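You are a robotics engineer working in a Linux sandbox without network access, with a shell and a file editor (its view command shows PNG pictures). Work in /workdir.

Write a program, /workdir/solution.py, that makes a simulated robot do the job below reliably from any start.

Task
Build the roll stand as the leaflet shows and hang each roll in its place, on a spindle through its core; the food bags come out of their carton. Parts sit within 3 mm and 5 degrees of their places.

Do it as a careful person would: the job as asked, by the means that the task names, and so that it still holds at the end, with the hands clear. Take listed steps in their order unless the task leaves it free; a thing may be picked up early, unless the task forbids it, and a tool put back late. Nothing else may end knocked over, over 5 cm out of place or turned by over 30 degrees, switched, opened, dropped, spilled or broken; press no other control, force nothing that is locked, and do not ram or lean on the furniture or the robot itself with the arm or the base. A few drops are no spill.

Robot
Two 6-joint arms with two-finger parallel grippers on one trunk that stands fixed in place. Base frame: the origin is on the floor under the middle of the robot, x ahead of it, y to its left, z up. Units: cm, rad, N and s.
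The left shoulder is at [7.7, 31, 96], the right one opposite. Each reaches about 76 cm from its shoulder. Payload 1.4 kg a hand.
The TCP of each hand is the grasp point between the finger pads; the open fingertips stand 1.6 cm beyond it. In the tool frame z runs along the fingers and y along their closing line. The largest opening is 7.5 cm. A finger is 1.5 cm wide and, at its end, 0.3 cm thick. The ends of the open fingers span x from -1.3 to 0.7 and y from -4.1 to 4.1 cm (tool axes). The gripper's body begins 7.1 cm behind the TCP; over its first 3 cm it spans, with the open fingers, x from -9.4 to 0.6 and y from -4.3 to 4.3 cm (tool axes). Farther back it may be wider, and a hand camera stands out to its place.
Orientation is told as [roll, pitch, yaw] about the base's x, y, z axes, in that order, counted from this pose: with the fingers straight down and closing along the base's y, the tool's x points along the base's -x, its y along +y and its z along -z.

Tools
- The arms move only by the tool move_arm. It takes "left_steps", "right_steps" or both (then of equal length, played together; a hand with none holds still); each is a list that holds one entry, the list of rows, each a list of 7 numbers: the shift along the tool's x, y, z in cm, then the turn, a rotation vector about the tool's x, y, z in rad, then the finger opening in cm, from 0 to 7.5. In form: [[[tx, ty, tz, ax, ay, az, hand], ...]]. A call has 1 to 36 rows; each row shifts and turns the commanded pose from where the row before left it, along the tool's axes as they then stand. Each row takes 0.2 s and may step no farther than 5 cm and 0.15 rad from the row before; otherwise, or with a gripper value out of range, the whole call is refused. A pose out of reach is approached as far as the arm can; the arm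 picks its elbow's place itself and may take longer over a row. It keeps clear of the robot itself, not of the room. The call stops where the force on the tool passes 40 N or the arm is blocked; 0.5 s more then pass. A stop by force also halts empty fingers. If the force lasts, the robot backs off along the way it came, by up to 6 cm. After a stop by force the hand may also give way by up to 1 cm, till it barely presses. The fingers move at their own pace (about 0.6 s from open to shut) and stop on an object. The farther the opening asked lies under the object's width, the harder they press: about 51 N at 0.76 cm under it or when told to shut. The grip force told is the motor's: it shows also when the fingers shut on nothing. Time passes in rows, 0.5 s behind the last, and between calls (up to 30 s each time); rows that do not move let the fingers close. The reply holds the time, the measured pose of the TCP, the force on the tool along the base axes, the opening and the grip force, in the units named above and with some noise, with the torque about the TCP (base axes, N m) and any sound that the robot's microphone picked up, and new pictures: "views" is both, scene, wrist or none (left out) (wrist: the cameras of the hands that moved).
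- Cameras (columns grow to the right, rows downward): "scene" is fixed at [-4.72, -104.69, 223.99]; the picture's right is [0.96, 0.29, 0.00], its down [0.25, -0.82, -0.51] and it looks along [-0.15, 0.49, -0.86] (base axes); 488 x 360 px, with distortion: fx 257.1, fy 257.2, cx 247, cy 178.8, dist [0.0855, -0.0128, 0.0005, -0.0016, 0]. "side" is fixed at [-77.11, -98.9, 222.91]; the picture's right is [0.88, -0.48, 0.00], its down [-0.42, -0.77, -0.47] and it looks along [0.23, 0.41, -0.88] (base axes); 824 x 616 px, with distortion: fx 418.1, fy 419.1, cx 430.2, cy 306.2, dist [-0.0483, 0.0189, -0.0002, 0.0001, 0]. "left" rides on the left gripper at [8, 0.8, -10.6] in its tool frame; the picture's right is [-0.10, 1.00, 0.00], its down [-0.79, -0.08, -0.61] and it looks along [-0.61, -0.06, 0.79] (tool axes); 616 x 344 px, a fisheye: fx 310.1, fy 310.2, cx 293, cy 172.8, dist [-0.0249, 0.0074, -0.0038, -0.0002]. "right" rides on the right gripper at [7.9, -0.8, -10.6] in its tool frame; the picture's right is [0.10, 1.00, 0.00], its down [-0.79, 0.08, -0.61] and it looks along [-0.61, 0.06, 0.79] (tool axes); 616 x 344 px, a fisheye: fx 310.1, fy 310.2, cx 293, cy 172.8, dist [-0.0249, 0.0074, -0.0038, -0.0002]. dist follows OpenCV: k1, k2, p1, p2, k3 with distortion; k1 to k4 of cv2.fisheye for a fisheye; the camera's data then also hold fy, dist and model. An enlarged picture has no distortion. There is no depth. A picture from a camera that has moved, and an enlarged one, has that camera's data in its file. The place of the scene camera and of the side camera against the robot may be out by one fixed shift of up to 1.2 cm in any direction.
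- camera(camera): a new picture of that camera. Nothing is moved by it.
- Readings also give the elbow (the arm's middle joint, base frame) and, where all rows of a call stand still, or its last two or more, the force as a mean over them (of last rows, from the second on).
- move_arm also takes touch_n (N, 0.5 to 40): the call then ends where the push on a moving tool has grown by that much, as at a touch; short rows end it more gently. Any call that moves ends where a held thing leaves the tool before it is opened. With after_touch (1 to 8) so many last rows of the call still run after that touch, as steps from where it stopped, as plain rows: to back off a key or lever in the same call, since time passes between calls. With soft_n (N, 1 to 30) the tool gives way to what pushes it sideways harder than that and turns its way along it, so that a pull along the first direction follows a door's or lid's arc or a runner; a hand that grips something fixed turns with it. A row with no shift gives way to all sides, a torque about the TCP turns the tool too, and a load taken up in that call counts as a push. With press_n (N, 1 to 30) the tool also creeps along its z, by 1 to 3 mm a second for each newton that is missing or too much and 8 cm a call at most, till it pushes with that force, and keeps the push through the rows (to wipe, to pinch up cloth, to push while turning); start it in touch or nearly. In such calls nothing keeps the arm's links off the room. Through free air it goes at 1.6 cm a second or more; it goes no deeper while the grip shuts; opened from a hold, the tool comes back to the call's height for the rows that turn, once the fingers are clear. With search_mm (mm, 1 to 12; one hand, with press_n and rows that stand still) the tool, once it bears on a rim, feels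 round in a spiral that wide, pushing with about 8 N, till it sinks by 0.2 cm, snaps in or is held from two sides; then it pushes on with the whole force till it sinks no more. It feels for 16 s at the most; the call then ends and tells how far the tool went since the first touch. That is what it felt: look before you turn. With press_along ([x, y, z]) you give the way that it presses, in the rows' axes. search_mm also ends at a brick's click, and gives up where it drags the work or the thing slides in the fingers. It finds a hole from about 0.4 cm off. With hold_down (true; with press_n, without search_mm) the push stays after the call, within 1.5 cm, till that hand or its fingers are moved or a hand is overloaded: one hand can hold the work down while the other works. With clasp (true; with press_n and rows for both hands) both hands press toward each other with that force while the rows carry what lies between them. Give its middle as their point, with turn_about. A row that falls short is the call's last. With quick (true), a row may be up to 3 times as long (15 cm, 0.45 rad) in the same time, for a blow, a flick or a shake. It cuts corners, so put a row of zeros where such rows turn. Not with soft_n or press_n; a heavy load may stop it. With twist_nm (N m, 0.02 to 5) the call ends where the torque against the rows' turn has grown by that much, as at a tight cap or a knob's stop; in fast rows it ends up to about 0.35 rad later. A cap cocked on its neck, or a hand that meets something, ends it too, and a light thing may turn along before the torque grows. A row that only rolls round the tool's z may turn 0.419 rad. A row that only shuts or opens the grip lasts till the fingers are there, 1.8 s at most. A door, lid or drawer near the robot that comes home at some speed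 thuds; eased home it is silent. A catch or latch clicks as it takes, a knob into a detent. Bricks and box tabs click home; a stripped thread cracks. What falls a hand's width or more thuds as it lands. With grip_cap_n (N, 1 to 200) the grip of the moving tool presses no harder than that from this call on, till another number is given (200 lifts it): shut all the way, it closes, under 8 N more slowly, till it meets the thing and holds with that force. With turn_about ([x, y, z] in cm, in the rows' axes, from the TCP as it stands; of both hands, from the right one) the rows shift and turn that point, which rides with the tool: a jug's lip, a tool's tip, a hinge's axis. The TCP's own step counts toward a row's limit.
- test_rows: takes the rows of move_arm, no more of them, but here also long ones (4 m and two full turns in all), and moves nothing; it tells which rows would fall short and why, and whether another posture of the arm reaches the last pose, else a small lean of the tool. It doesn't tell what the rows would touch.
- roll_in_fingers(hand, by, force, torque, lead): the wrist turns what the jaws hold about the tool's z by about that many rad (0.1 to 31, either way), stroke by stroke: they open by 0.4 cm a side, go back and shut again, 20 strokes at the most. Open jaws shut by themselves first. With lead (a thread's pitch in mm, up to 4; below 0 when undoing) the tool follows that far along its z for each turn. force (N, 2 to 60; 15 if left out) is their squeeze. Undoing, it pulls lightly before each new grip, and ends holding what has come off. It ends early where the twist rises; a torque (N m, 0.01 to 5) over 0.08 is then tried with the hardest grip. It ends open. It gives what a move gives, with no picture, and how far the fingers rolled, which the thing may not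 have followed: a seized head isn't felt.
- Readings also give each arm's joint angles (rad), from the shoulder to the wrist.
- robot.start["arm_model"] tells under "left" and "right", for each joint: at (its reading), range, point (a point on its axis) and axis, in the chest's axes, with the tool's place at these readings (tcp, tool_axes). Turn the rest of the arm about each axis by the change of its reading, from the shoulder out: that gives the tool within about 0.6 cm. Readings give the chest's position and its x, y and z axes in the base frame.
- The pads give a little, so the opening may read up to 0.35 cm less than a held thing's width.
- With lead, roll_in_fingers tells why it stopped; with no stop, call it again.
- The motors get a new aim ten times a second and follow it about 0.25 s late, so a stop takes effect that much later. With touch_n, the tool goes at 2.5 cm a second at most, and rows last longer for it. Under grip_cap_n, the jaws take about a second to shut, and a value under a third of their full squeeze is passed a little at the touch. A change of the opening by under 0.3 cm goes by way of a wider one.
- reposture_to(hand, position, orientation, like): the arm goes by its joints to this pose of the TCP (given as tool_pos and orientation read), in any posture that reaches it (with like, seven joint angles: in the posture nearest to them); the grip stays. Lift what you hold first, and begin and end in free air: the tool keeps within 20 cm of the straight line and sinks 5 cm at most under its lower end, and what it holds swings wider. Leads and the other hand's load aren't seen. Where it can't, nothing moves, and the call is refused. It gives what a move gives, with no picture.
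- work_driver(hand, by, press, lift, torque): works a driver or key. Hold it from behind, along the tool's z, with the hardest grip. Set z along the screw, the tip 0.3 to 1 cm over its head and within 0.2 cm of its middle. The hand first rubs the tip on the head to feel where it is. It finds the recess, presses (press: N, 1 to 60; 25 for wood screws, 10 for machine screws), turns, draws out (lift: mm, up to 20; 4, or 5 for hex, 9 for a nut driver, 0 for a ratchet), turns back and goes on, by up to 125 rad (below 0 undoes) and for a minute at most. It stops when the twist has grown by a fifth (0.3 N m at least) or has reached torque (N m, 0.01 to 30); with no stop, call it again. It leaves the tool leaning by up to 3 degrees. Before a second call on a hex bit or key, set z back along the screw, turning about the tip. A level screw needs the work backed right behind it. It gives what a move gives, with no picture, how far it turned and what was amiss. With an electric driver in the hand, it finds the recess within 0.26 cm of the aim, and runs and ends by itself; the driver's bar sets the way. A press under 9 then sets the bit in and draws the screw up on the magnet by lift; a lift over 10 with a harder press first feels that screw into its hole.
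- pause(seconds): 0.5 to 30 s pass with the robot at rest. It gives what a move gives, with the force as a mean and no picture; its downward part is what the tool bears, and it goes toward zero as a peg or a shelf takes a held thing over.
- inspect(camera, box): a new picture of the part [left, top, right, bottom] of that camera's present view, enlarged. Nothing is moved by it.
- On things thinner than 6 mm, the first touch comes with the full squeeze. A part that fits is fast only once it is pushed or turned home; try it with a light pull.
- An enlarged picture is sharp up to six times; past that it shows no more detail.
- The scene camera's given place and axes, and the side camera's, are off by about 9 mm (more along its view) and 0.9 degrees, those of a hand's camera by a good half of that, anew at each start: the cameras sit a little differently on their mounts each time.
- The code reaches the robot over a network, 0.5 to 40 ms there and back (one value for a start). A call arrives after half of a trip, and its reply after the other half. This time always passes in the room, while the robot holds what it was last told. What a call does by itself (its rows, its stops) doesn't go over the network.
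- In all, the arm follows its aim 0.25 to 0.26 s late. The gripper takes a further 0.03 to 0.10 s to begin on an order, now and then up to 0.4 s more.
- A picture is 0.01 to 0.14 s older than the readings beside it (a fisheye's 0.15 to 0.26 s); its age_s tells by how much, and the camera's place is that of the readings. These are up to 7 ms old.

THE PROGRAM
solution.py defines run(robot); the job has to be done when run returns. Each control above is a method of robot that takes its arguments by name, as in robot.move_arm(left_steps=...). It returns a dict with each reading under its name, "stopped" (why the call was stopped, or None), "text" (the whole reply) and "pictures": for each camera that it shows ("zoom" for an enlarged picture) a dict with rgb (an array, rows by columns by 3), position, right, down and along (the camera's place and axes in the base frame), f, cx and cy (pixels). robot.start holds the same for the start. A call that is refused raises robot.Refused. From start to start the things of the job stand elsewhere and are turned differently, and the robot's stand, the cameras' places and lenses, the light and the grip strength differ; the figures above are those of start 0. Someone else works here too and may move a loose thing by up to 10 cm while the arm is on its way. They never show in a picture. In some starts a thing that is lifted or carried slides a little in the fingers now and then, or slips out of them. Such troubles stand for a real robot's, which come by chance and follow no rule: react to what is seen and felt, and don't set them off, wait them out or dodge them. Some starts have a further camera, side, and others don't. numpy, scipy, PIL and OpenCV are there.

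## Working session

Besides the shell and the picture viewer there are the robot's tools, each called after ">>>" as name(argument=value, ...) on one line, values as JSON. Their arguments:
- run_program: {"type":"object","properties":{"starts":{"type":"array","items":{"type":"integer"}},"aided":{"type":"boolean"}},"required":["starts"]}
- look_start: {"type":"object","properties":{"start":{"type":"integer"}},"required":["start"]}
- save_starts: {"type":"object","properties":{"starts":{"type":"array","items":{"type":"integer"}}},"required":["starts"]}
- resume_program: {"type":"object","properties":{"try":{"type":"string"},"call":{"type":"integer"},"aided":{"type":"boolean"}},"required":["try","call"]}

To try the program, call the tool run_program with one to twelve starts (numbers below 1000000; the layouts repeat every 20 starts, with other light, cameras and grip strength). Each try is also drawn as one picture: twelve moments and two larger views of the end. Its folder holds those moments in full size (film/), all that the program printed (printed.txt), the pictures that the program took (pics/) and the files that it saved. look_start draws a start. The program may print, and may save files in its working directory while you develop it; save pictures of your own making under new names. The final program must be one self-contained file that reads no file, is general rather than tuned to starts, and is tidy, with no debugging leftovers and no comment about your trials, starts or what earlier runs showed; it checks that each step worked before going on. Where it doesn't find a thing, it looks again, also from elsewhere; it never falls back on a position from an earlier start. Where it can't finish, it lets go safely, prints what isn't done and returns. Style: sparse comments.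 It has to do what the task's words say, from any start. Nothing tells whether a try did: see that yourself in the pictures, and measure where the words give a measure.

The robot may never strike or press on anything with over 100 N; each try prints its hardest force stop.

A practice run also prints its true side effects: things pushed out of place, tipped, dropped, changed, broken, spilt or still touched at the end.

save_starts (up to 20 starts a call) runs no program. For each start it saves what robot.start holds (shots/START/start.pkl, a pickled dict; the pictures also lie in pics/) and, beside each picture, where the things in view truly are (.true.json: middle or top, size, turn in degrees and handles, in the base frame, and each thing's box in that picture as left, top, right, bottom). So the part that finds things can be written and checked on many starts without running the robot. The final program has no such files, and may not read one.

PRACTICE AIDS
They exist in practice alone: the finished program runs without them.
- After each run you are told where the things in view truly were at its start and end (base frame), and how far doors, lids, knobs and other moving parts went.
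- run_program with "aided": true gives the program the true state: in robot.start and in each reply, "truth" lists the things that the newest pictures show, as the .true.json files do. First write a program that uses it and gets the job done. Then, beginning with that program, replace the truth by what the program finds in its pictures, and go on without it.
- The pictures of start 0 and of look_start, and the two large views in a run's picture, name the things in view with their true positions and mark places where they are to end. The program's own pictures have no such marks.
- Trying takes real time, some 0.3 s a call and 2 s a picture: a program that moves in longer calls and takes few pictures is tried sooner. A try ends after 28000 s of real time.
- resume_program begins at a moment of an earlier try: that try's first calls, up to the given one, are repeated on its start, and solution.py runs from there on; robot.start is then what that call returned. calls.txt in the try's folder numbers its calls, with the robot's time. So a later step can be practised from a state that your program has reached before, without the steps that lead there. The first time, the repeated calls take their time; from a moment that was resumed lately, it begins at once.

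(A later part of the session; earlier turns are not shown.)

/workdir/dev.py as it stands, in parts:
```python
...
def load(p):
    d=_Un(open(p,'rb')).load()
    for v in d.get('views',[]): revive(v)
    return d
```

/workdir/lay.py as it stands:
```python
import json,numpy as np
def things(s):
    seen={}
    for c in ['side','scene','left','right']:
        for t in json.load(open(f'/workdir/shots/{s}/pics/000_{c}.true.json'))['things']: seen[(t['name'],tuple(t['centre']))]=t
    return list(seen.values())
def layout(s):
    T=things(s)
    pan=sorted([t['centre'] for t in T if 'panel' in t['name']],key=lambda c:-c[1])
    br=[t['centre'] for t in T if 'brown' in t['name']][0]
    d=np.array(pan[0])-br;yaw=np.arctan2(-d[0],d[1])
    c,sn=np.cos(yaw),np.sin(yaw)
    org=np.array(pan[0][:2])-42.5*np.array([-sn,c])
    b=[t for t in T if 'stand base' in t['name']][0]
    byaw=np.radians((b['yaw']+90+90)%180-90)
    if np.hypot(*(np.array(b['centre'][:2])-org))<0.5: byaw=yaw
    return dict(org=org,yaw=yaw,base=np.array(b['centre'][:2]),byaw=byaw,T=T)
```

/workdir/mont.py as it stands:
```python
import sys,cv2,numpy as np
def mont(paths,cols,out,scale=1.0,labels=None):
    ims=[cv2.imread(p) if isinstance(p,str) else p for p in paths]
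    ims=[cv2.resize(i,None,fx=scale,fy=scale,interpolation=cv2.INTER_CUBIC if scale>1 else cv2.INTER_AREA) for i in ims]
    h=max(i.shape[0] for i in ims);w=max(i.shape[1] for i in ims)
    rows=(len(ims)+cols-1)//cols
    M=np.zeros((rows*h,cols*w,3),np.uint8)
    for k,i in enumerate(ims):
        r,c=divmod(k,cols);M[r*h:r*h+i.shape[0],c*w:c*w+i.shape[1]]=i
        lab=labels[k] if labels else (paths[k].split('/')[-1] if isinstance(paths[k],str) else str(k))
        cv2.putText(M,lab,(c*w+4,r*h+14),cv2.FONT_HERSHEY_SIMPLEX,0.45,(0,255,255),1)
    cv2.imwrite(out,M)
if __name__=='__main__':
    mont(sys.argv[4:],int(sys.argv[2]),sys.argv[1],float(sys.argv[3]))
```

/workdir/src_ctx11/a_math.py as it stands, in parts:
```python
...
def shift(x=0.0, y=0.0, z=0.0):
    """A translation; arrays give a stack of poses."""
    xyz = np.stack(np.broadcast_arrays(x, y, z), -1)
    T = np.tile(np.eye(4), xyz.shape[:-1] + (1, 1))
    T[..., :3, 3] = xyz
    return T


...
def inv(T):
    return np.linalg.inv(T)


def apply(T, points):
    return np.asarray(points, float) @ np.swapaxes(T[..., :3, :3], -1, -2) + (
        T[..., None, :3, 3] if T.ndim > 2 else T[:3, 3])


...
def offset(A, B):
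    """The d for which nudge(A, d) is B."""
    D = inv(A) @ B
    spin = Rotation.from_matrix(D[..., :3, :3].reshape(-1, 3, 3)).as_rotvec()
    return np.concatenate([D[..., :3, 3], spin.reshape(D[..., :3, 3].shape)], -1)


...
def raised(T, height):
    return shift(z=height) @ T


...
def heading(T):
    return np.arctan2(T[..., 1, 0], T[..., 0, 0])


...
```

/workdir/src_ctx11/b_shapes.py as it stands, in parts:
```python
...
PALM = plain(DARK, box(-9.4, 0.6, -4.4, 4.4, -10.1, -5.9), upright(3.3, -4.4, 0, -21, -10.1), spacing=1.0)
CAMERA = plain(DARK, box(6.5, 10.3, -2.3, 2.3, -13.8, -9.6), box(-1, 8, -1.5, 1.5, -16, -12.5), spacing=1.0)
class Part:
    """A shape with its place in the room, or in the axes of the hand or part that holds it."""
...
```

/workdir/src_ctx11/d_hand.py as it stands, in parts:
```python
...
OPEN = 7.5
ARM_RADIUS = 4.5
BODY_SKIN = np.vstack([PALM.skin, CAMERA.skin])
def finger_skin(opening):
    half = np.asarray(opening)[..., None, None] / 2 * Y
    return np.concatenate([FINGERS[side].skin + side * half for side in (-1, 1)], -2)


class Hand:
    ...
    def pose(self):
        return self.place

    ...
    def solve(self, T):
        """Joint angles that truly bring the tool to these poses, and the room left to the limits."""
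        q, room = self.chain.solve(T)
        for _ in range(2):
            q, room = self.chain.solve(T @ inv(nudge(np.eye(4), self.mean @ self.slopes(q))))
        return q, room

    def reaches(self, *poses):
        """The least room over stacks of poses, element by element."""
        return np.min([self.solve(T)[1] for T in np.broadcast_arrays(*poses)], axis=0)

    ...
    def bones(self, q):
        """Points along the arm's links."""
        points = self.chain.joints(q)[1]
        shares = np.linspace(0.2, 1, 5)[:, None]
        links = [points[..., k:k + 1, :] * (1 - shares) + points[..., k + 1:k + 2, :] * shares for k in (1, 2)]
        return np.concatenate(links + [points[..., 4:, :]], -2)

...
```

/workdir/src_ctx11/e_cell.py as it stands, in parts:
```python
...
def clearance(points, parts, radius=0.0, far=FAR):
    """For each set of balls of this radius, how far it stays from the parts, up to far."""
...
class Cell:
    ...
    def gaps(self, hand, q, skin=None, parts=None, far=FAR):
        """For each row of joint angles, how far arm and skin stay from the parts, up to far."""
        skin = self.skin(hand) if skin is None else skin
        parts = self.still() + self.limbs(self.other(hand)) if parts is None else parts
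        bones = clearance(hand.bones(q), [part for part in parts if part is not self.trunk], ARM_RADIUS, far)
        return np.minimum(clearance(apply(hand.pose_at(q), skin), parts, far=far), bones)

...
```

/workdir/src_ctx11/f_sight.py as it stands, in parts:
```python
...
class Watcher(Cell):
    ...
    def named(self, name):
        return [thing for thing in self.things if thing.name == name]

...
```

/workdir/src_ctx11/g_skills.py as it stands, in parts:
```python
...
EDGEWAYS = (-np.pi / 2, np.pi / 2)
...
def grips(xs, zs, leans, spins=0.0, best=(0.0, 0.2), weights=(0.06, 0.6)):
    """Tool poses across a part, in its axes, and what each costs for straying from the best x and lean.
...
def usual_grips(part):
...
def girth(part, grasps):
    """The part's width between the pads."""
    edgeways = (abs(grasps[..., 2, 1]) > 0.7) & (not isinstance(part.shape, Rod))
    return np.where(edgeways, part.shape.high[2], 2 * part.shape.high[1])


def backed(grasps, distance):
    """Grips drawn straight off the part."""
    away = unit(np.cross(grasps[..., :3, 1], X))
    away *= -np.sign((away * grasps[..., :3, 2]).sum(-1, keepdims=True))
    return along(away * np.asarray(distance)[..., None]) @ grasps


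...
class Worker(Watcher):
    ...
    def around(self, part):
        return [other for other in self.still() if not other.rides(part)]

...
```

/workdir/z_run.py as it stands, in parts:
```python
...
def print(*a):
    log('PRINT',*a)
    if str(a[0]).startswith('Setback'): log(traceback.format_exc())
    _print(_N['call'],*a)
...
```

```bash
cd /workdir && cat > t_rr.py <<'E'
import sys
from dev import *
d=load(sys.argv[1]);c=d['cell']
seat=c.notches[0];part=c.named('rail')[0]
print('base',c.base.pose[:3,3],np.degrees(heading(c.base.pose)))
goal=c.base.pose@seat.places
for hand in c.hands:
    print(hand.name, 'warp?',[a for a in vars(hand)])
    xs=np.arange(-9,9.1,0.3);ls=np.arange(-0.6,0.91,0.05)
    for nm,(g,cost) in dict(usual=usual_grips(part),edge=(lambda e:(shift(z=1.6)@e[0],e[1]))(grips(xs,0.2,ls,EDGEWAYS)),face=grips(np.arange(-9,9.1,1.5),2.1,np.arange(-0.2,1.3,0.1))).items():
        tools=goal[:,None]@g
        reach=hand.reaches(tools, raised(tools, 8.0), goal[:,None] @ backed(g, 5))
        k=reach>0
        print(nm,len(g),'reach>0',k.sum(),'max',reach.max().round(3))
        if not k.any(): continue
        G=np.broadcast_to(g,tools.shape)[k];T=tools[k]
        fin=clearance(apply(T, finger_skin(np.minimum(girth(part, G) + 0.7, OPEN))), c.around(part), far=0.5)
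        body=c.gaps(hand, hand.solve(T)[0], BODY_SKIN, c.around(part), 1.8)
        own=clearance(apply(G, BODY_SKIN), [Part("", part.shape, shift())], far=1.4)
        e=np.min([reach[k]/0.14,(fin+.15)/.6,body/1.8,own-.2],0)
        for i in np.argsort(-e)[:8]:
            gg=G[i];print('   ease %.2f reach %.3f fin %.2f body %.2f own %.2f'%(e[i],reach[k][i],fin[i],body[i],own[i]),'x %.1f lean %.2f'%(-gg[0,3]*np.sign(gg[0,0]),np.arcsin(-gg[0,2]*np.sign(gg[0,0]))),'tool in base',(inv(c.base.pose)@T[i])[:3,3],(inv(c.base.pose)@T[i])[:3,2],(inv(c.base.pose)@T[i])[:3,0])
E
python3 t_rr.py runs/028_start127/step126.pkl; cat src/d_hand.py
```

```text
base [ 51.31 -14.19  74.63] -2.423813881454427
left warp? ['name', 'side', 'chain', 'mean', 'cov', 'fingers', 'body', 'links', 'held', 'girth', 'opening', 'lag', 'drag', 'seen_at', 'reading', 'q', 'width', 'force', 'place', 'arm', 'command', 'camera', 'gains', 'lens']
usual 456 reach>0 70 max 0.421
   ease -0.15 reach 0.159 fin 0.50 body -0.27 own 1.40 x 0.0 lean 0.20 tool in base [12.    0.   11.64] [ 0.98  0.2  -0.  ] [ 0.2  -0.98 -0.  ]
   ease -0.15 reach 0.159 fin 0.50 body -0.27 own 1.40 x 0.0 lean 0.20 tool in base [12.    0.   11.64] [ 0.98  0.2  -0.  ] [ 0.2  -0.98 -0.  ]
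   ease -0.16 reach 0.224 fin 0.50 body -0.28 own 1.40 x -0.6 lean 0.10 tool in base [12.   -0.6  11.64] [ 1.   0.1 -0. ] [ 0.1 -1.  -0. ]
   ease -0.16 reach 0.224 fin 0.50 body -0.28 own 1.40 x -0.6 lean 0.10 tool in base [12.   -0.6  11.64] [ 1.   0.1 -0. ] [ 0.1 -1.  -0. ]
   ease -0.16 reach 0.246 fin 0.50 body -0.28 own 1.40 x 1.2 lean 0.20 tool in base [12.    1.2  11.64] [ 0.98  0.2  -0.  ] [ 0.2  -0.98 -0.  ]
   ease -0.16 reach 0.246 fin 0.50 body -0.28 own 1.40 x 1.2 lean 0.20 tool in base [12.    1.2  11.64] [ 0.98  0.2  -0.  ] [ 0.2  -0.98 -0.  ]
   ease -0.17 reach 0.180 fin 0.50 body -0.30 own 1.40 x -1.2 lean 0.10 tool in base [12.   -1.2  11.64] [ 1.   0.1 -0. ] [ 0.1 -1.  -0. ]
   ease -0.17 reach 0.180 fin 0.50 body -0.30 own 1.40 x -1.2 lean 0.10 tool in base [12.   -1.2  11.64] [ 1.   0.1 -0. ] [ 0.1 -1.  -0. ]
edge 7564 reach>0 3374 max 0.49
   ease 0.08 reach 0.139 fin 0.04 body 0.15 own 1.40 x 5.1 lean 0.50 tool in base [12.    5.1  11.64] [ 0.88  0.48 -0.  ] [ 0.48 -0.88 -0.  ]
   ease 0.08 reach 0.139 fin 0.04 body 0.15 own 1.40 x 5.1 lean 0.50 tool in base [12.    5.1  11.64] [ 0.88  0.48 -0.  ] [ 0.48 -0.88 -0.  ]
   ease 0.08 reach 0.199 fin 0.32 body 0.14 own 1.40 x 3.9 lean 0.40 tool in base [12.    3.9  11.64] [ 0.92  0.39 -0.  ] [ 0.39 -0.92 -0.  ]
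   ease 0.08 reach 0.199 fin 0.32 body 0.14 own 1.40 x 3.9 lean 0.40 tool in base [12.    3.9  11.64] [ 0.92  0.39 -0.  ] [ 0.39 -0.92 -0.  ]
   ease 0.06 reach 0.057 fin 0.21 body 0.11 own 1.40 x 5.4 lean 0.55 tool in base [12.    5.4  11.64] [ 0.85  0.52 -0.  ] [ 0.52 -0.85 -0.  ]
   ease 0.06 reach 0.057 fin 0.21 body 0.11 own 1.40 x 5.4 lean 0.55 tool in base [12.    5.4  11.64] [ 0.85  0.52 -0.  ] [ 0.52 -0.85 -0.  ]
   ease 0.03 reach 0.097 fin -0.09 body 0.06 own 1.40 x 5.7 lean 0.55 tool in base [12.    5.7  11.64] [ 0.85  0.52 -0.  ] [ 0.52 -0.85 -0.  ]
   ease 0.03 reach 0.097 fin -0.09 body 0.06 own 1.40 x 5.7 lean 0.55 tool in base [12.    5.7  11.64] [ 0.85  0.52 -0.  ] [ 0.52 -0.85 -0.  ]
face 390 reach>0 0 max -1.402
right warp? ['name', 'side', 'chain', 'mean', 'cov', 'fingers', 'body', 'links', 'held', 'girth', 'opening', 'lag', 'drag', 'seen_at', 'reading', 'q', 'width', 'force', 'place', 'arm', 'command', 'camera', 'gains', 'lens']
usual 456 reach>0 144 max 0.27
   ease 0.25 reach 0.208 fin 0.50 body 0.44 own 1.40 x 0.3 lean -0.00 tool in base [12.    0.3  11.64] [ 1.  0. -0.] [ 0. -1. -0.]
   ease 0.25 reach 0.208 fin 0.50 body 0.44 own 1.40 x 0.3 lean 0.00 tool in base [12.    0.3  11.64] [ 1. -0. -0.] [-0. -1.  0.]
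   ease 0.22 reach 0.069 fin 0.50 body 0.40 own 1.40 x 0.0 lean 0.00 tool in base [12.    0.   11.64] [ 1.  0. -0.] [-0.  1. -0.]
   ease 0.22 reach 0.069 fin 0.50 body 0.40 own 1.40 x 0.0 lean -0.00 tool in base [12.    0.   11.64] [ 1. -0. -0.] [0. 1. 0.]
   ease 0.22 reach 0.203 fin 0.50 body 0.40 own 1.40 x 0.0 lean -0.00 tool in base [12.    0.   11.64] [ 1.  0. -0.] [ 0. -1. -0.]
   ease 0.22 reach 0.203 fin 0.50 body 0.40 own 1.40 x 0.0 lean 0.00 tool in base [12.    0.   11.64] [ 1. -0. -0.] [-0. -1.  0.]
   ease 0.20 reach 0.066 fin 0.50 body 0.36 own 1.40 x 0.3 lean 0.00 tool in base [12.   -0.3  11.64] [ 1.  0. -0.] [-0.  1. -0.]
   ease 0.20 reach 0.066 fin 0.50 body 0.36 own 1.40 x 0.3 lean -0.00 tool in base [12.   -0.3  11.64] [ 1. -0. -0.] [0. 1. 0.]
edge 7564 reach>0 7502 max 0.449
   ease 0.32 reach 0.061 fin 0.50 body 0.58 own 1.40 x 0.9 lean 0.05 tool in base [12.   -0.9  11.64] [ 1.   -0.05 -0.  ] [0.05 1.   0.  ]
   ease 0.32 reach 0.061 fin 0.50 body 0.58 own 1.40 x 0.9 lean 0.05 tool in base [12.   -0.9  11.64] [ 1.   -0.05 -0.  ] [ 0.05  1.   -0.  ]
   ease 0.30 reach 0.154 fin 0.50 body 0.54 own 0.51 x 6.6 lean 0.70 tool in base [12.   -6.6  11.64] [ 0.76 -0.64 -0.  ] [ 0.64  0.76 -0.  ]
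   ease 0.30 reach 0.154 fin 0.50 body 0.54 own 0.51 x 6.6 lean 0.70 tool in base [12.   -6.6  11.64] [ 0.76 -0.64 -0.  ] [0.64 0.76 0.  ]
   ease 0.30 reach 0.150 fin 0.50 body 0.54 own 0.51 x 6.6 lean 0.70 tool in base [12.    6.6  11.64] [ 0.76  0.64 -0.  ] [ 0.64 -0.76 -0.  ]
   ease 0.30 reach 0.150 fin 0.50 body 0.54 own 0.51 x 6.6 lean 0.70 tool in base [12.    6.6  11.64] [ 0.76  0.64 -0.  ] [ 0.64 -0.76 -0.  ]
   ease 0.28 reach 0.197 fin 0.50 body 0.50 own 1.40 x 0.9 lean 0.05 tool in base [12.    0.9  11.64] [ 1.    0.05 -0.  ] [ 0.05 -1.   -0.  ]
   ease 0.28 reach 0.197 fin 0.50 body 0.50 own 1.40 x 0.9 lean 0.05 tool in base [12.    0.9  11.64] [ 1.    0.05 -0.  ] [ 0.05 -1.   -0.  ]
face 390 reach>0 0 max -1.478


# ---------------------------------------------------------------- hands

OPEN = 7.5
ARM_RADIUS = 4.5
BODY_SKIN = np.vstack([PALM.skin, CAMERA.skin])


def finger_skin(opening):
    half = np.asarray(opening)[..., None, None] / 2 * Y
    return np.concatenate([FINGERS[side].skin + side * half for side in (-1, 1)], -2)


class Hand:
    """An arm with its gripper and camera. Its true pose is its reading plus errors learnt from the pictures."""

    FRICTION = np.radians([0.12, 0.28, 0.16, 0.14, 0.14, 0.14])
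    # Sigmas of the joints' offsets, their sag, the tool's offset, the shoulder's, and a rest that holds only nearby.
    ERRORS = np.r_[np.radians([0.6, 0.7, 0.8, 2.2, 2.2, 1.5, 0, 0.7, 0.7, 1.5, 2, 1]),
                   [0.3] * 3, [0.01] * 3, 1.2, 1.2, 0.5, 0.008, 0.008, 0.025, [0.09] * 3, [0.003] * 3]

    def __init__(self, name, start):
        self.name, self.side = name, 1 if name == "left" else -1
        self.chain = Chain(start["arm_model"][name], np.array(start["chest position"]))
        self.mean, self.cov = np.zeros(30), np.eye(30)
        self.fingers = [Part("finger", FINGERS[side], np.eye(4), self) for side in (-1, 1)]
        self.body = self.fingers + [Part("palm", PALM, np.eye(4), self), Part("camera", CAMERA, np.eye(4), self)]
        lengths = np.linalg.norm(np.diff(self.chain.points[1:], axis=0), axis=1)
        self.links = [plain(OTHER, rings([(-3, ARM_RADIUS), (n + 3, ARM_RADIUS)], 8)) for n in lengths]
        self.held, self.girth, self.opening = None, 0.0, OPEN
        self.lag, self.drag, self.seen_at = np.zeros((3, 6))
        self.read(start)
        self.command = self.reading
        picture = start["pictures"][name]
        self.camera = Part("camera", None, inv(self.reading) @ camera_pose(picture), self)
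        self.gains = white_balance(picture)
        self.lens = View(picture, self.camera, self.gains)

    def read(self, reply):
        self.reading = along(reply[self.name + "_tool_pos"])
        self.reading[:3, :3] = Rotation.from_euler("xyz", reply[self.name + "_orientation"]).as_matrix()
        self.reading = self.reading @ FINGERS_DOWN
        self.q = self.chain.solve(self.reading)[0]
        self.width, self.force = reply[self.name + "_width"], np.array(reply[self.name + "_force"])
        for finger, side in zip(self.fingers, (-1, 1)):
            finger.place = shift(y=side * max(self.width, 0) / 2)
        self.place = self.pose_at(self.q)
        self.arm = self.arm_at(self.q)

    def arm_at(self, q):
        joints = self.chain.joints(q)[1]
        return [Part("arm", link, along(a) @ pointing(b - a)) for link, a, b in zip(self.links, joints[1:], joints[2:])]

    def ghost(self, pose):
        """The arm and the gripper as they will stand with the tool at this pose."""
        return self.arm_at(self.solve(pose)[0]) + [Part(part.name, part.shape, pose @ part.place) for part in self.body]

    @property
    def pose(self):
        return self.place

    def rides(self, other):
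        return self is other

    def nearness(self, q):
        return np.exp(-np.linalg.norm(q - self.seen_at, axis=-1) / 0.6)

    def slopes(self, q):
        """How each unknown error moves the tool at these joint angles, in the tool's axes."""
        T, points, axes = self.chain.joints(q)
        R, tcp = T[..., :3, :3], T[..., None, :3, 3]
        joints = np.concatenate([np.cross(axes, tcp - points) @ R, axes @ R], -1)
        load = (axes * np.cross((tcp + points[..., 5:, :]) / 2 - points, -Z)).sum(-1, keepdims=True) / 40
        shoulder = np.block([[R, 0 * R], [np.cross(np.eye(3), tcp - points[..., :1, :]) @ R, R]])
        tool = np.broadcast_to(np.eye(6), joints.shape)
        rest = tool * self.nearness(q)[..., None, None]
        return np.concatenate([joints, joints * load, tool, shoulder, rest], -2) * self.ERRORS[:, None]

    def pose_at(self, q):
        return nudge(self.chain.pose(q), self.mean @ self.slopes(q))

    def solve(self, T):
        """Joint angles that truly bring the tool to these poses, and the room left to the limits."""
        q, room = self.chain.solve(T)
        for _ in range(2):
            q, room = self.chain.solve(T @ inv(nudge(np.eye(4), self.mean @ self.slopes(q))))
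        return q, room

    def reaches(self, *poses):
        """The least room over stacks of poses, element by element."""
        return np.min([self.solve(T)[1] for T in np.broadcast_arrays(*poses)], axis=0)

    def way_to(self, *poses):
        """Joint angles along straight lines from here through these poses."""
        path, room = self.solve(line(self.pose, *poses))
        if room[1:].min() < min(room[0], 0) - 0.03:
            raise Trouble(f"the {self.name} hand cannot reach along its way")
        return np.vstack([self.q, path[1:]])

    def doubt(self):
        """The covariance of the tool's true pose, before a look."""
        keep = np.r_[np.ones(24), np.full(6, 0.9 * self.nearness(self.q))]
        self.mean, self.cov = self.mean * keep, self.cov * np.outer(keep, keep) + np.diag(1 - keep ** 2)
        self.seen_at = self.q
        self.place = self.pose_at(self.q)
        A = self.slopes(self.q)
        return A.T @ self.cov @ A

    def learn(self, cov):
        """Takes in that a look has put the tool at self.place, with this covariance."""
        A = self.slopes(self.q)
        before = A.T @ self.cov @ A
        gain = self.cov @ A @ inv(before)
        self.mean = self.mean + gain @ offset(self.pose_at(self.q), self.place)
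        self.cov = self.cov - gain @ (before - cov) @ gain.T

    def restart(self, place):
        """Drops what has been learnt, and takes in that the tool is at about this pose."""
        self.mean, self.cov = np.zeros(30), np.eye(30)
        cov, self.place = 0.05 * self.doubt(), place
        self.learn(cov)

    def shoulder(self):
        return self.chain.points[0] + (self.mean * self.ERRORS)[18:21]

    def bones(self, q):
        """Points along the arm's links."""
        points = self.chain.joints(q)[1]
        shares = np.linspace(0.2, 1, 5)[:, None]
        links = [points[..., k:k + 1, :] * (1 - shares) + points[..., k + 1:k + 2, :] * shares for k in (1, 2)]
        return np.concatenate(links + [points[..., 4:, :]], -2)

    def rows(self, path, pace):
        """The poses to command along a path of joint angles, with friction and lag allowed for."""
        poses = self.chain.pose(path)
        steps = offset(poses[:-1], poses[1:])
        cost = np.maximum(np.linalg.norm(steps[:, :3], axis=1), 27 * np.linalg.norm(steps[:, 3:], axis=1)) / pace
        way = np.r_[0, np.cumsum(cost)]
        share = np.linspace(0, 1, int(1.25 * way[-1]) + 3)
        eased = way[-1] * (share - np.sin(2 * np.pi * share) / (8 * np.pi))
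        q = np.stack([np.interp(eased, way, joint) for joint in path.T], -1)
        drags = []
        for step in np.diff(q, axis=0):
            self.drag = np.clip(self.drag + 4 * step, -self.FRICTION, self.FRICTION)
            drags.append(self.drag)
        q = q[1:] + self.lag + drags
        return self.chain.pose(np.clip(q, self.chain.limits[:, 0] + 0.004, self.chain.limits[:, 1] - 0.004))
```

```bash
cd /workdir && sed -n 1,219p src/b_shapes.py | grep -n -i -E "skin|palm|finger|camera|wrist" ; sed -n 1,110p src/e_cell.py
```

```text
53:        self.skin = np.vstack(corners[::2] + [marks[:, :3]] + corners[1::2])
54:        self.skin = self.skin[np.unique((self.skin / 0.9).round(), axis=0, return_index=True)[1]]
91:        self.skin = rings([(x, radius) for x in np.linspace(-half, half, 15)], 8)
164:def finger_shape(side):
165:    """A finger in the tool's axes with its pad at y = 0, from sections (z, far x, thickness)."""
172:    shape.skin = np.vstack([shape.skin, [(x, side * (0.6 - 0.2 * z), z) for x, z in tip]])
198:FINGERS = {side: finger_shape(side) for side in (-1, 1)}
199:PALM = plain(DARK, box(-9.4, 0.6, -4.4, 4.4, -10.1, -5.9), upright(3.3, -4.4, 0, -21, -10.1), spacing=1.0)
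200:CAMERA = plain(DARK, box(6.5, 10.3, -2.3, 2.3, -13.8, -9.6), box(-1, 8, -1.5, 1.5, -16, -12.5), spacing=1.0)


# ---------------------------------------------------------------- moving

FAR, SAFE_X = 7.5, -12.0
JOINT_LEVERS = np.array([45, 50, 35, 25, 22, 15])


def clearance(points, parts, radius=0.0, far=FAR):
    """For each set of balls of this radius, how far it stays from the parts, up to far."""
    gaps = np.full(len(points), far + radius)
    low, high = points.min(1) - gaps[:, None], points.max(1) + gaps[:, None]
    for part in parts:
        pose, shape = part.pose, part.shape
        corners = apply(pose, box(*np.c_[shape.low, shape.high].ravel()))
        rows = np.flatnonzero(((low < corners.max(0)) & (high > corners.min(0))).all(1))
        local = apply(inv(pose), points[rows])
        row, k = np.nonzero(np.maximum(shape.low - local, local - shape.high).max(2) < gaps[rows, None])
        for some in np.array_split(np.arange(len(row)), len(row) // 5000 + 1):
            np.minimum.at(gaps, rows[row[some]], shape.distance(local[row[some], k[some]]))
    return gaps - radius


class Cell:
    """The robot among the things that it knows of."""

    def __init__(self, robot):
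        self.robot = robot
        self.hands = self.left, self.right = [Hand(name, robot.start) for name in ("left", "right")]
        self.board, self.trunk = Part("board", BOARD, np.eye(4)), Part("trunk", TRUNK, np.eye(4))
        shapes = {"rack": RACK, "chocks": CHOCKS, "leaflet": LEAFLET, "table": TABLE, "wall": WALL}
        self.fixtures = [self.board, self.trunk] + [Part(*item, np.eye(4), self.board) for item in shapes.items()]
        self.things, self.missing = [], []

    def other(self, hand):
        return self.left if hand is self.right else self.right

    def limbs(self, *hands):
        """The parts of these arms, and what they carry."""
        return [p for hand in hands for p in hand.body + hand.arm + [t for t in self.things if t.rides(hand)]]

    def still(self):
        return self.fixtures + [t for t in self.things if not any(t.rides(hand) for hand in self.hands)]

    def call(self, control, **arguments):
        reply = getattr(self.robot, control)(**arguments)
        for hand in self.hands:
            hand.read(reply)
        return reply

    def send(self, hand, poses, **options):
        """Commands these poses in turn. Returns None, or why the arm did not get through them."""
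        if apart(hand.command, poses[0], 30) > 4.4:
            poses = np.concatenate([line(hand.command, poses[0])[1:-1], poses])
        for some in np.array_split(poses, -(-len(poses) // 36)):
            steps = offset(np.concatenate([hand.command[None], some[:-1]]), some)
            rows = np.c_[steps, np.full(len(steps), hand.opening)].tolist()
            reply = self.call("move_arm", **{hand.name + "_steps": [rows]}, **options)
            hand.command = some[-1]
            if reply["stopped"] or "as far as the arm can" in reply["text"]:
                hand.command = hand.reading
                return reply["stopped"] or "out of reach"
        return None

    def follow(self, hand, path, pace, free=True, **options):
        """Goes along joint angles. In free air, what the arm falls short by is added to later commands."""
        stopped = self.send(hand, hand.rows(path, pace), **options)
        if free and not stopped:
            hand.lag = np.clip(hand.lag + 0.7 * (path[-1] - hand.q), -0.06, 0.06)
        self.check_hold(hand)
        return stopped

    def check_hold(self, hand):
        if hand.held and hand.width < 0.5 * hand.girth:
            part, hand.held = hand.held, None
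            self.forget(part)
            raise Trouble(f"the {part.name} slipped out of the {hand.name} hand")

    def forget(self, part):
        """The part, and what goes with it, is no longer where it was thought to be."""
        part.put(part.pose, self.board)
        lost = [part] + [thing for thing in self.things if thing.rides(part) and thing is not part]
        self.things = [thing for thing in self.things if thing not in lost]
        self.missing += lost

    def contents(self, part):
        return [thing for thing in self.things if thing.holder is part]

    def reframe(self, rod, pose):
        """Gives a round part other axes, and leaves it and its contents where they are."""
        inside = [(thing, thing.pose) for thing in self.contents(rod)]
        rod.doubt = carried(rod.doubt, inv(rod.pose) @ pose)
        rod.put(pose, rod.holder)
        for thing, kept in inside:
            thing.put(kept, rod)

    def relax(self, hand):
        """Stops pressing on whatever the hand touches."""
        self.follow(hand, np.array([hand.q] * 2), 1.0, free=False)

    def slide(self, hand, *targets, pace=1.5, **options):
        """Goes along straight lines."""
        return self.follow(hand, hand.way_to(*targets), pace, **options)

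    def settle(self, hand, target, within=0.15, lever=10.0, way=-Z, goes=5):
        """Goes to a pose in free air till the readings agree. Each go has a run-up, so that friction acts alike."""
        (goal, before), room = hand.solve(np.array([target, along(-way) @ target]))
        before = goal + np.copysign(np.maximum(abs(before - goal), hand.FRICTION), before - goal) * (room[1] > 0.01)
        for attempt in range(goes):
            if apart(hand.pose, target, lever) < within * 1.15 ** attempt:
```

```bash
cd /workdir && sed -n 110,252p src/e_cell.py
```

```text
            if apart(hand.pose, target, lever) < within * 1.15 ** attempt:
                return
            stopped = self.follow(hand, np.vstack([hand.way_to(hand.pose_at(before)), goal]), 0.8)
            if stopped:
                raise Trouble(f"the {hand.name} hand was stopped: {stopped}")

    def jaws(self, hand, opening, **options):
        hand.opening = float(np.clip(opening, 0, OPEN))
        self.send(hand, np.array([hand.command] * 3), **options)

    def skin(self, hand):
        """Points all over the gripper and its load, in the tool's axes."""
        loads = [apply(inv(hand.pose) @ t.pose, t.shape.skin) for t in self.things if t.rides(hand)]
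        return np.vstack([finger_skin(hand.width), BODY_SKIN] + loads)

    def gaps(self, hand, q, skin=None, parts=None, far=FAR):
        """For each row of joint angles, how far arm and skin stay from the parts, up to far."""
        skin = self.skin(hand) if skin is None else skin
        parts = self.still() + self.limbs(self.other(hand)) if parts is None else parts
        bones = clearance(hand.bones(q), [part for part in parts if part is not self.trunk], ARM_RADIUS, far)
        return np.minimum(clearance(apply(hand.pose_at(q), skin), parts, far=far), bones)

    def overhang(self, poses):
        """How far these poses are from the part of the table on which a falling thing would stay."""
        return np.maximum(SAFE_X - (inv(self.board.pose) @ poses)[..., 0, 3], 0)

    def level(self, hand):
        """Whether something lies loose in the hand's load, so that it must not tilt."""
        return bool(hand.held and self.contents(hand.held))

    def levelled(self, hand, poses):
        """These tool poses, turned as little as will do for a load that must not tilt."""
        if not self.level(hand):
            return poses
        axis = (poses @ hand.held.place)[:, :3, 0]
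        tilt = np.einsum("ni,nij->nj", unit(np.cross(Z, axis)) * np.arcsin(axis[:, 2:]), poses[:, :3, :3])
        return nudge(poses, np.c_[0 * tilt, tilt])

    def route(self, hand, goal, margin):
        """A free path of joint angles to the goal, or None. It keeps the margin but for near its ends."""
        ends = np.array([hand.q, hand.solve(goal)[0]])
        slack = np.minimum(self.gaps(hand, ends) - 0.3, margin)
        share = np.clip(RANDOM.uniform(-0.4, 1.4, (160, 1)), 0, 1)
        between = hand.pose_at(ends[0] + share * (ends[1] - ends[0]) + RANDOM.normal(0, 0.12, (160, 6)))
        aside = RANDOM.uniform((-18, -16, -4), (10, 16, 24), (160, 3)) * RANDOM.uniform(0.2, 1, (160, 1))
        q, room = hand.solve(along(aside) @ self.levelled(hand, between))
        nodes = np.vstack([ends, q[room > 0.02]])
        if hand.held:
            overhang = self.overhang(hand.pose_at(nodes) @ hand.held.place)
            nodes = nodes[overhang < overhang[:2].max() + 1 + 8 * max(2 - margin, 0)]

        def leg(a, b):
            path = np.linspace(a, b, int(np.linalg.norm((b - a) * JOINT_LEVERS) / 1.8) + 2)
            if self.level(hand):
                path, room = hand.solve(self.levelled(hand, hand.pose_at(path)))
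                if (room[1:-1] < 0).any() or abs(np.diff(path, axis=0)).max() > 0.3:
                    return None
                path[[0, -1]] = a, b
            away = np.linalg.norm((path[:, None] - ends) * JOINT_LEVERS, axis=2)
            need = np.minimum((slack + 0.1 * away).min(1), margin)
            return path if (self.gaps(hand, path, far=margin + 0.1) >= need).all() else None

        legs = {(0, 1): leg(*ends)}
        if legs[0, 1] is not None:
            return legs[0, 1]
        nodes = np.vstack([ends, nodes[2:][self.gaps(hand, nodes[2:], far=margin + 0.1) > margin]])
        cost = cdist(nodes * JOINT_LEVERS, nodes * JOINT_LEVERS) + 4
        while len(legs) < 120:
            before = dijkstra(cost, indices=0, return_predecessors=True)[1]
            if before[1] < 0:
                break
            way = [1]
            while way[0]:
                way.insert(0, before[way[0]])
            for a, b in zip(way, way[1:]):
                if (a, b) not in legs:
                    legs[a, b] = leg(nodes[a], nodes[b])
                if legs[a, b] is None:
                    cost[a, b] = cost[b, a] = 0
                    near = np.linalg.norm((nodes[:, None] - nodes[[a, b]]) * JOINT_LEVERS, axis=2) < 10
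                    cost[np.ix_(*near.T)] *= 1.3
                    break
            else:
                return np.vstack([legs[pair] for pair in zip(way, way[1:])])
        return None

    def rise(self, hand, margin):
        """Takes the hand straight up out of a tight place, if that way is free."""
        poses = raised(hand.pose, np.arange(15.0))
        q, room = hand.solve(poses)
        gaps = self.gaps(hand, q, far=margin + 0.1)
        free = np.logical_and.accumulate((gaps > min(gaps[0], 0.7) - 0.35) & (room > min(room[0], 0) - 0.02))
        best = np.argmax(np.where(free, gaps, -np.inf))
        if gaps[best] > gaps[0] + 0.3:
            self.slide(hand, poses[best], touch_n=30)

    def go(self, hand, goal):
        if hand.reaches(goal) < -0.01:
            raise Trouble(f"the {hand.name} hand cannot reach its goal")
        self.make_room(hand, goal[None])
        self.travel(hand, goal)

    def travel(self, hand, goal):
        """Goes to a pose around whatever is in the way. A spindle, held by its end, may droop."""
        margin = 4.0 if hand.held and hand.held.shape is SPINDLE else 2.5
        for share in (1.0, 0.8, 0.5, 0.3):
            path = self.route(hand, goal, margin * share)
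            if path is not None:
                stopped = self.follow(hand, path, 2.0 if self.level(hand) else 2.6 if hand.held else 3.6)
                if stopped:
                    raise Trouble(f"the {hand.name} hand was stopped: {stopped}")
                return
            self.rise(hand, margin)
            if not self.other(hand).held:
                self.park(self.other(hand))
        raise Trouble(f"no free way for the {hand.name} hand")

    def make_room(self, hand, poses, least=0.8):
        """Parks the other hand if it is near these poses. With a load it only shifts, and only if it is this near."""
        other = self.other(hand)
        gap = self.gaps(hand, hand.solve(poses)[0], parts=self.limbs(other)).min()
        if gap < 7 and not other.held:
            self.park(other)
        elif gap < least:
            spots = along(RANDOM.uniform((-20, -30, 0), (10, 30, 20), (300, 3))) @ other.pose
            q, room = other.solve(spots)
            parts = self.still() + self.limbs(hand) + [part for pose in poses for part in hand.ghost(pose)]
            toil = 0.04 * apart(other.pose, spots) + 0.2 * self.overhang(spots) + 99 * (room < 0.05)
            self.travel(other, spots[np.argmax(self.gaps(other, q, parts=parts) - toil)])

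    def park(self, hand):
        y, yaw, lean = grid(np.arange(26, 50, 4.0), (-0.4, 0, 0.4), (0, 0.25))
        poses = flat_pose(26, hand.side * y, 104, yaw) @ turn(Y, -lean) @ FINGERS_DOWN
        q, room = hand.solve(poses)
        goal = poses[np.argmax(np.minimum(self.gaps(hand, q), 5) + 0.1 * y - abs(yaw) - lean - 99 * (room < 0.04))]
        if apart(hand.pose, goal) < 3:
            return
        for margin in (3.0, 2.0, 1.5, 1.0):
            path = self.route(hand, goal, margin)
            if path is not None and not self.follow(hand, path, 3.0):
                return
            self.rise(hand, 3.0)
        raise Trouble(f"the {hand.name} hand cannot get out of the way")
```

```bash
cd /workdir && cat > t_rr2.py <<'E'
import sys
from dev import *
d=load(sys.argv[1]);c=d['cell']
seat=c.notches[0];part=c.named('rail')[0]
goal=c.base.pose@seat.places
hand=c.right
for lean in (-0.1,-0.05,0,0.05,0.1,0.15,0.2):
  for x in np.arange(-0.9,2.5,0.3):
    e=grips(x,0.2,lean,EDGEWAYS);g=shift(z=1.6)@e[0]
    T=goal[0]@g
    reach=hand.reaches(T, raised(T, 8.0), goal[0] @ backed(g, 5))
    A=c.around(part)
    pal=clearance(apply(T,PALM.skin),A);cam=clearance(apply(T,CAMERA.skin),A);al=c.gaps(hand, hand.solve(T)[0], BODY_SKIN, A, 1.8)
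    if np.minimum(pal,cam).max()>0.3: print('l %.2f x %.1f'%(lean,x),'reach',reach,'palm',pal,'cam',cam,'all',al)
E
python3 t_rr2.py runs/028_start127/step126.pkl
```

```text
l -0.10 x -0.9 reach [ 0.23 -4.95  0.08 -4.67] palm [ 1.24  1.14  1.24 -5.37] cam [ 0.51 -2.43  0.51 -0.8 ] all [ 0.35  1.8  -0.09 -3.54]
l -0.10 x -0.6 reach [ 0.24 -4.96  0.08 -4.67] palm [ 0.94  1.14  0.94 -5.37] cam [ 0.81 -2.43  0.81 -1.1 ] all [ 0.05  1.8  -0.31 -3.64]
l -0.10 x -0.3 reach [ 0.24 -4.97  0.07 -4.66] palm [ 0.64  1.14  0.64 -5.37] cam [ 1.11 -2.44  1.11 -1.4 ] all [-0.24  1.8  -0.52 -3.65]
l -0.10 x -0.0 reach [ 0.25 -4.98  0.07 -4.66] palm [ 0.34  1.33  0.34 -5.37] cam [ 1.41 -2.44  1.41 -1.7 ] all [-0.54  1.8  -0.72 -3.66]
l -0.05 x -0.3 reach [ 0.22 -4.98  0.07 -4.72] palm [ 1.11  1.14  1.11 -5.23] cam [ 0.59 -2.16  0.59 -0.61] all [ 0.39  1.8   0.13 -3.46]
l -0.05 x -0.0 reach [ 0.23 -4.99  0.07 -4.71] palm [ 0.81  1.13  0.81 -5.23] cam [ 0.89 -2.16  0.89 -0.91] all [ 0.09  1.8  -0.08 -3.6 ]
l -0.05 x 0.3 reach [ 0.23 -5.    0.07 -4.71] palm [ 0.51  1.13  0.51 -5.23] cam [ 1.19 -2.16  1.19 -1.21] all [-0.21  1.8  -0.29 -3.62]
l 0.00 x -0.0 reach [ 0.2  -4.99  0.07 -4.76] palm [ 1.3   1.15  1.3  -5.17] cam [ 0.4  -1.87  0.4  -0.11] all [ 0.4   1.8   0.4  -3.21]
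l 0.00 x 0.3 reach [ 0.21 -5.    0.07 -4.75] palm [ 1.    1.15  1.   -5.47] cam [ 0.7  -1.87  0.7  -0.41] all [ 0.44  1.8   0.36 -3.37]
l 0.00 x 0.6 reach [ 0.21 -5.01  0.06 -4.75] palm [ 0.7   1.15  0.7  -5.49] cam [ 1.   -1.87  1.   -0.71] all [ 0.14  1.8   0.15 -3.51]
l 0.00 x 0.9 reach [ 0.22 -5.02  0.06 -4.74] palm [ 0.4   1.21  0.4  -5.49] cam [ 1.3  -1.87  1.3  -1.01] all [-0.16  1.8  -0.06 -3.6 ]
l 0.05 x 0.6 reach [ 0.19 -5.01  0.06 -4.79] palm [ 1.01  1.16  1.01 -5.05] cam [ 0.32 -1.76  0.32  0.01] all [ 0.32  1.76  0.33 -3.11]
l 0.05 x 0.9 reach [ 0.2  -5.02  0.06 -4.79] palm [ 0.71  1.18  0.71 -5.09] cam [ 0.62 -1.71  0.62 -0.29] all [ 0.5   1.8   0.58 -3.26]
l 0.05 x 1.2 reach [ 0.2  -5.03  0.06 -4.78] palm [ 0.41  1.18  0.41 -5.39] cam [ 0.92 -1.71  0.92 -0.53] all [ 0.2   1.8   0.38 -3.41]
l 0.10 x 1.5 reach [ 0.19 -5.04  0.06 -4.81] palm [ 0.44  1.24  0.44 -5.28] cam [ 0.57 -1.61  0.57 -0.17] all [ 0.44  1.77  0.43 -3.16]
```

```bash
cd /workdir && cat > t_rr3.py <<'E'
import sys
from dev import *
d=load(sys.argv[1]);c=d['cell']
seat=c.notches[0];part=c.named('rail')[0]
goal=c.base.pose@seat.places
hand=c.right
e=grips(0.3,0.2,0,EDGEWAYS);g=shift(z=1.6)@e[0]
T=goal[0]@g[0]
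q=hand.solve(T)[0]
b=hand.bones(q)
print(np.c_[apply(inv(c.base.pose),b),apply(inv(T),b),apply(inv(hand.chain.pose(q)),b),clearance(b[:,None],c.around(part),ARM_RADIUS)])
print(offset(hand.chain.pose(q),T))
print(hand.mean*hand.ERRORS)
E
python3 t_rr3.py runs/028_start127/step126.pkl; sed -n '/^class Chain/,$p' src/a_math.py
```

```text
[[-38.62 -14.42  23.7   14.72 -12.06 -50.62  14.14  -9.7  -53.66  -1.69]
 [-34.44 -12.07  25.91  12.37 -14.27 -46.44  12.2  -12.22 -49.45   2.95]
 [-30.26  -9.72  28.12  10.02 -16.48 -42.26  10.26 -14.74 -45.23   7.5 ]
 [-26.08  -7.37  30.33   7.67 -18.69 -38.08   8.32 -17.26 -41.01   7.5 ]
 [-21.9   -5.03  32.55   5.33 -20.91 -33.9    6.38 -19.78 -36.8    7.5 ]
 [-19.44  -3.63  28.37   3.93 -16.73 -31.44   4.87 -15.79 -34.09   7.5 ]
 [-16.98  -2.24  24.18   2.54 -12.54 -28.98   3.37 -11.81 -31.39   7.5 ]
 [-14.53  -0.85  20.     1.15  -8.36 -26.53   1.86  -7.83 -28.69   7.5 ]
 [-12.07   0.54  15.82  -0.24  -4.18 -24.07   0.35  -3.84 -25.98   7.5 ]
 [ -9.62   1.93  11.64  -1.63  -0.   -21.62  -1.16   0.14 -23.28   4.69]
 [ -3.02   5.64  15.25  -5.34  -3.61 -15.02  -4.22  -3.96 -16.63   2.19]
 [  0.34   5.76  11.16  -5.46   0.48 -11.66  -4.39  -0.01 -13.1    0.44]]
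[ 1.79 -0.56 -1.81  0.04  0.06  0.07]
[-0.01 -0.01 -0.   -0.04  0.    0.05  0.    0.01  0.    0.01  0.02 -0.    0.24 -0.05 -0.3   0.   -0.    0.01 -2.48  2.01 -0.16 -0.   -0.01 -0.05  0.02 -0.01  0.05  0.
  0.   -0.  ]
class Chain:
    """Kinematics of one arm: a yaw joint, three pitch joints and a yaw-roll wrist."""

    JOINTS = [0, 1, 3, 4, 5, 6]
    LEVEL = np.array([0, 0, np.pi / 2, 0, np.pi / 2, 0])

    def __init__(self, model, chest):
        self.at = np.array(model["at"])[self.JOINTS]
        self.limits = np.array(model["range"])[self.JOINTS]
        self.points = np.array(model["point"])[self.JOINTS] + chest
        self.axes = unit(np.array(model["axis"])[self.JOINTS])
        self.tool = shift(*(np.array(model["tcp"]) + chest))
        self.tool[:3, :3] = Rotation.from_matrix(np.array(model["tool_axes"]).T).as_matrix()
        self.tool, self.points, self.axes = self.joints(self.LEVEL)
        self.at = self.LEVEL
        self.wrist = np.array([self.points[4, 0], self.points[4, 1], self.points[5, 2]])

    def links(self, q):
        """How far each link has moved from its place at the joint angles self.at."""
        q = np.asarray(q, float)
        T, out = np.eye(4), []
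        for i in range(6):
            T = T @ shift(*self.points[i]) @ turn(self.axes[i], q[..., i] - self.at[i]) @ shift(*-self.points[i])
            out.append(T)
        return np.stack(out, axis=-3)

    def joints(self, q):
        """The tool's pose, and a point on each joint's axis with its direction."""
        L = self.links(q)
        points = np.einsum("...jab,jb->...ja", L[..., :3, :3], self.points) + L[..., :3, 3]
        return L[..., 5, :, :] @ self.tool, points, np.einsum("...jab,jb->...ja", L[..., :3, :3], self.axes)

    def pose(self, q):
        return self.links(q)[..., 5, :, :] @ self.tool

    def solve(self, T):
        """Joint angles for tool poses, and the room (rad) left to the nearest limit."""
        M = T @ inv(self.tool)
        R = M[..., :3, :3]
        w = R @ self.wrist + M[..., :3, 3] - self.points[0]
        yaw = np.arctan2(w[..., 1], w[..., 0])
        R = turn(Z, -yaw)[..., :3, :3] @ R
        side = np.arcsin(np.clip(R[..., 1, 0], -1, 1))
        pitch = np.arctan2(-R[..., 2, 0], R[..., 0, 0])
        roll = np.arctan2(-R[..., 1, 2], R[..., 1, 1])
        plane = [p[0] - 1j * p[2] for p in (*(self.points[:4] - self.points[0]), self.wrist - self.points[0])]
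        upper, fore, last = np.diff(plane[1:])
        span = np.hypot(w[..., 0], w[..., 1]) - 1j * w[..., 2] - plane[1] - last * np.exp(1j * pitch)
        bend = (abs(span) ** 2 - abs(upper) ** 2 - abs(fore) ** 2) / (2 * abs(upper) * abs(fore))
        elbow = np.arccos(np.clip(bend, -1, 1)) - np.angle(fore / upper)
        shoulder = np.angle(span / (upper + fore * np.exp(1j * elbow)))
        signs = np.sign([self.axes[i, k] for i, k in enumerate((2, 1, 1, 1, 2, 0))])
        q = self.LEVEL + signs * np.stack([yaw, shoulder, elbow, wrap(pitch - shoulder - elbow), side, roll], -1)
        return q, np.where(abs(bend) < 1, self.room(q), -abs(bend))

    def room(self, q):
        straight = 0.6 * (q[..., 2] - 0.35)
        return np.minimum(np.minimum(q - self.limits[:, 0], self.limits[:, 1] - q).min(-1), straight)
```

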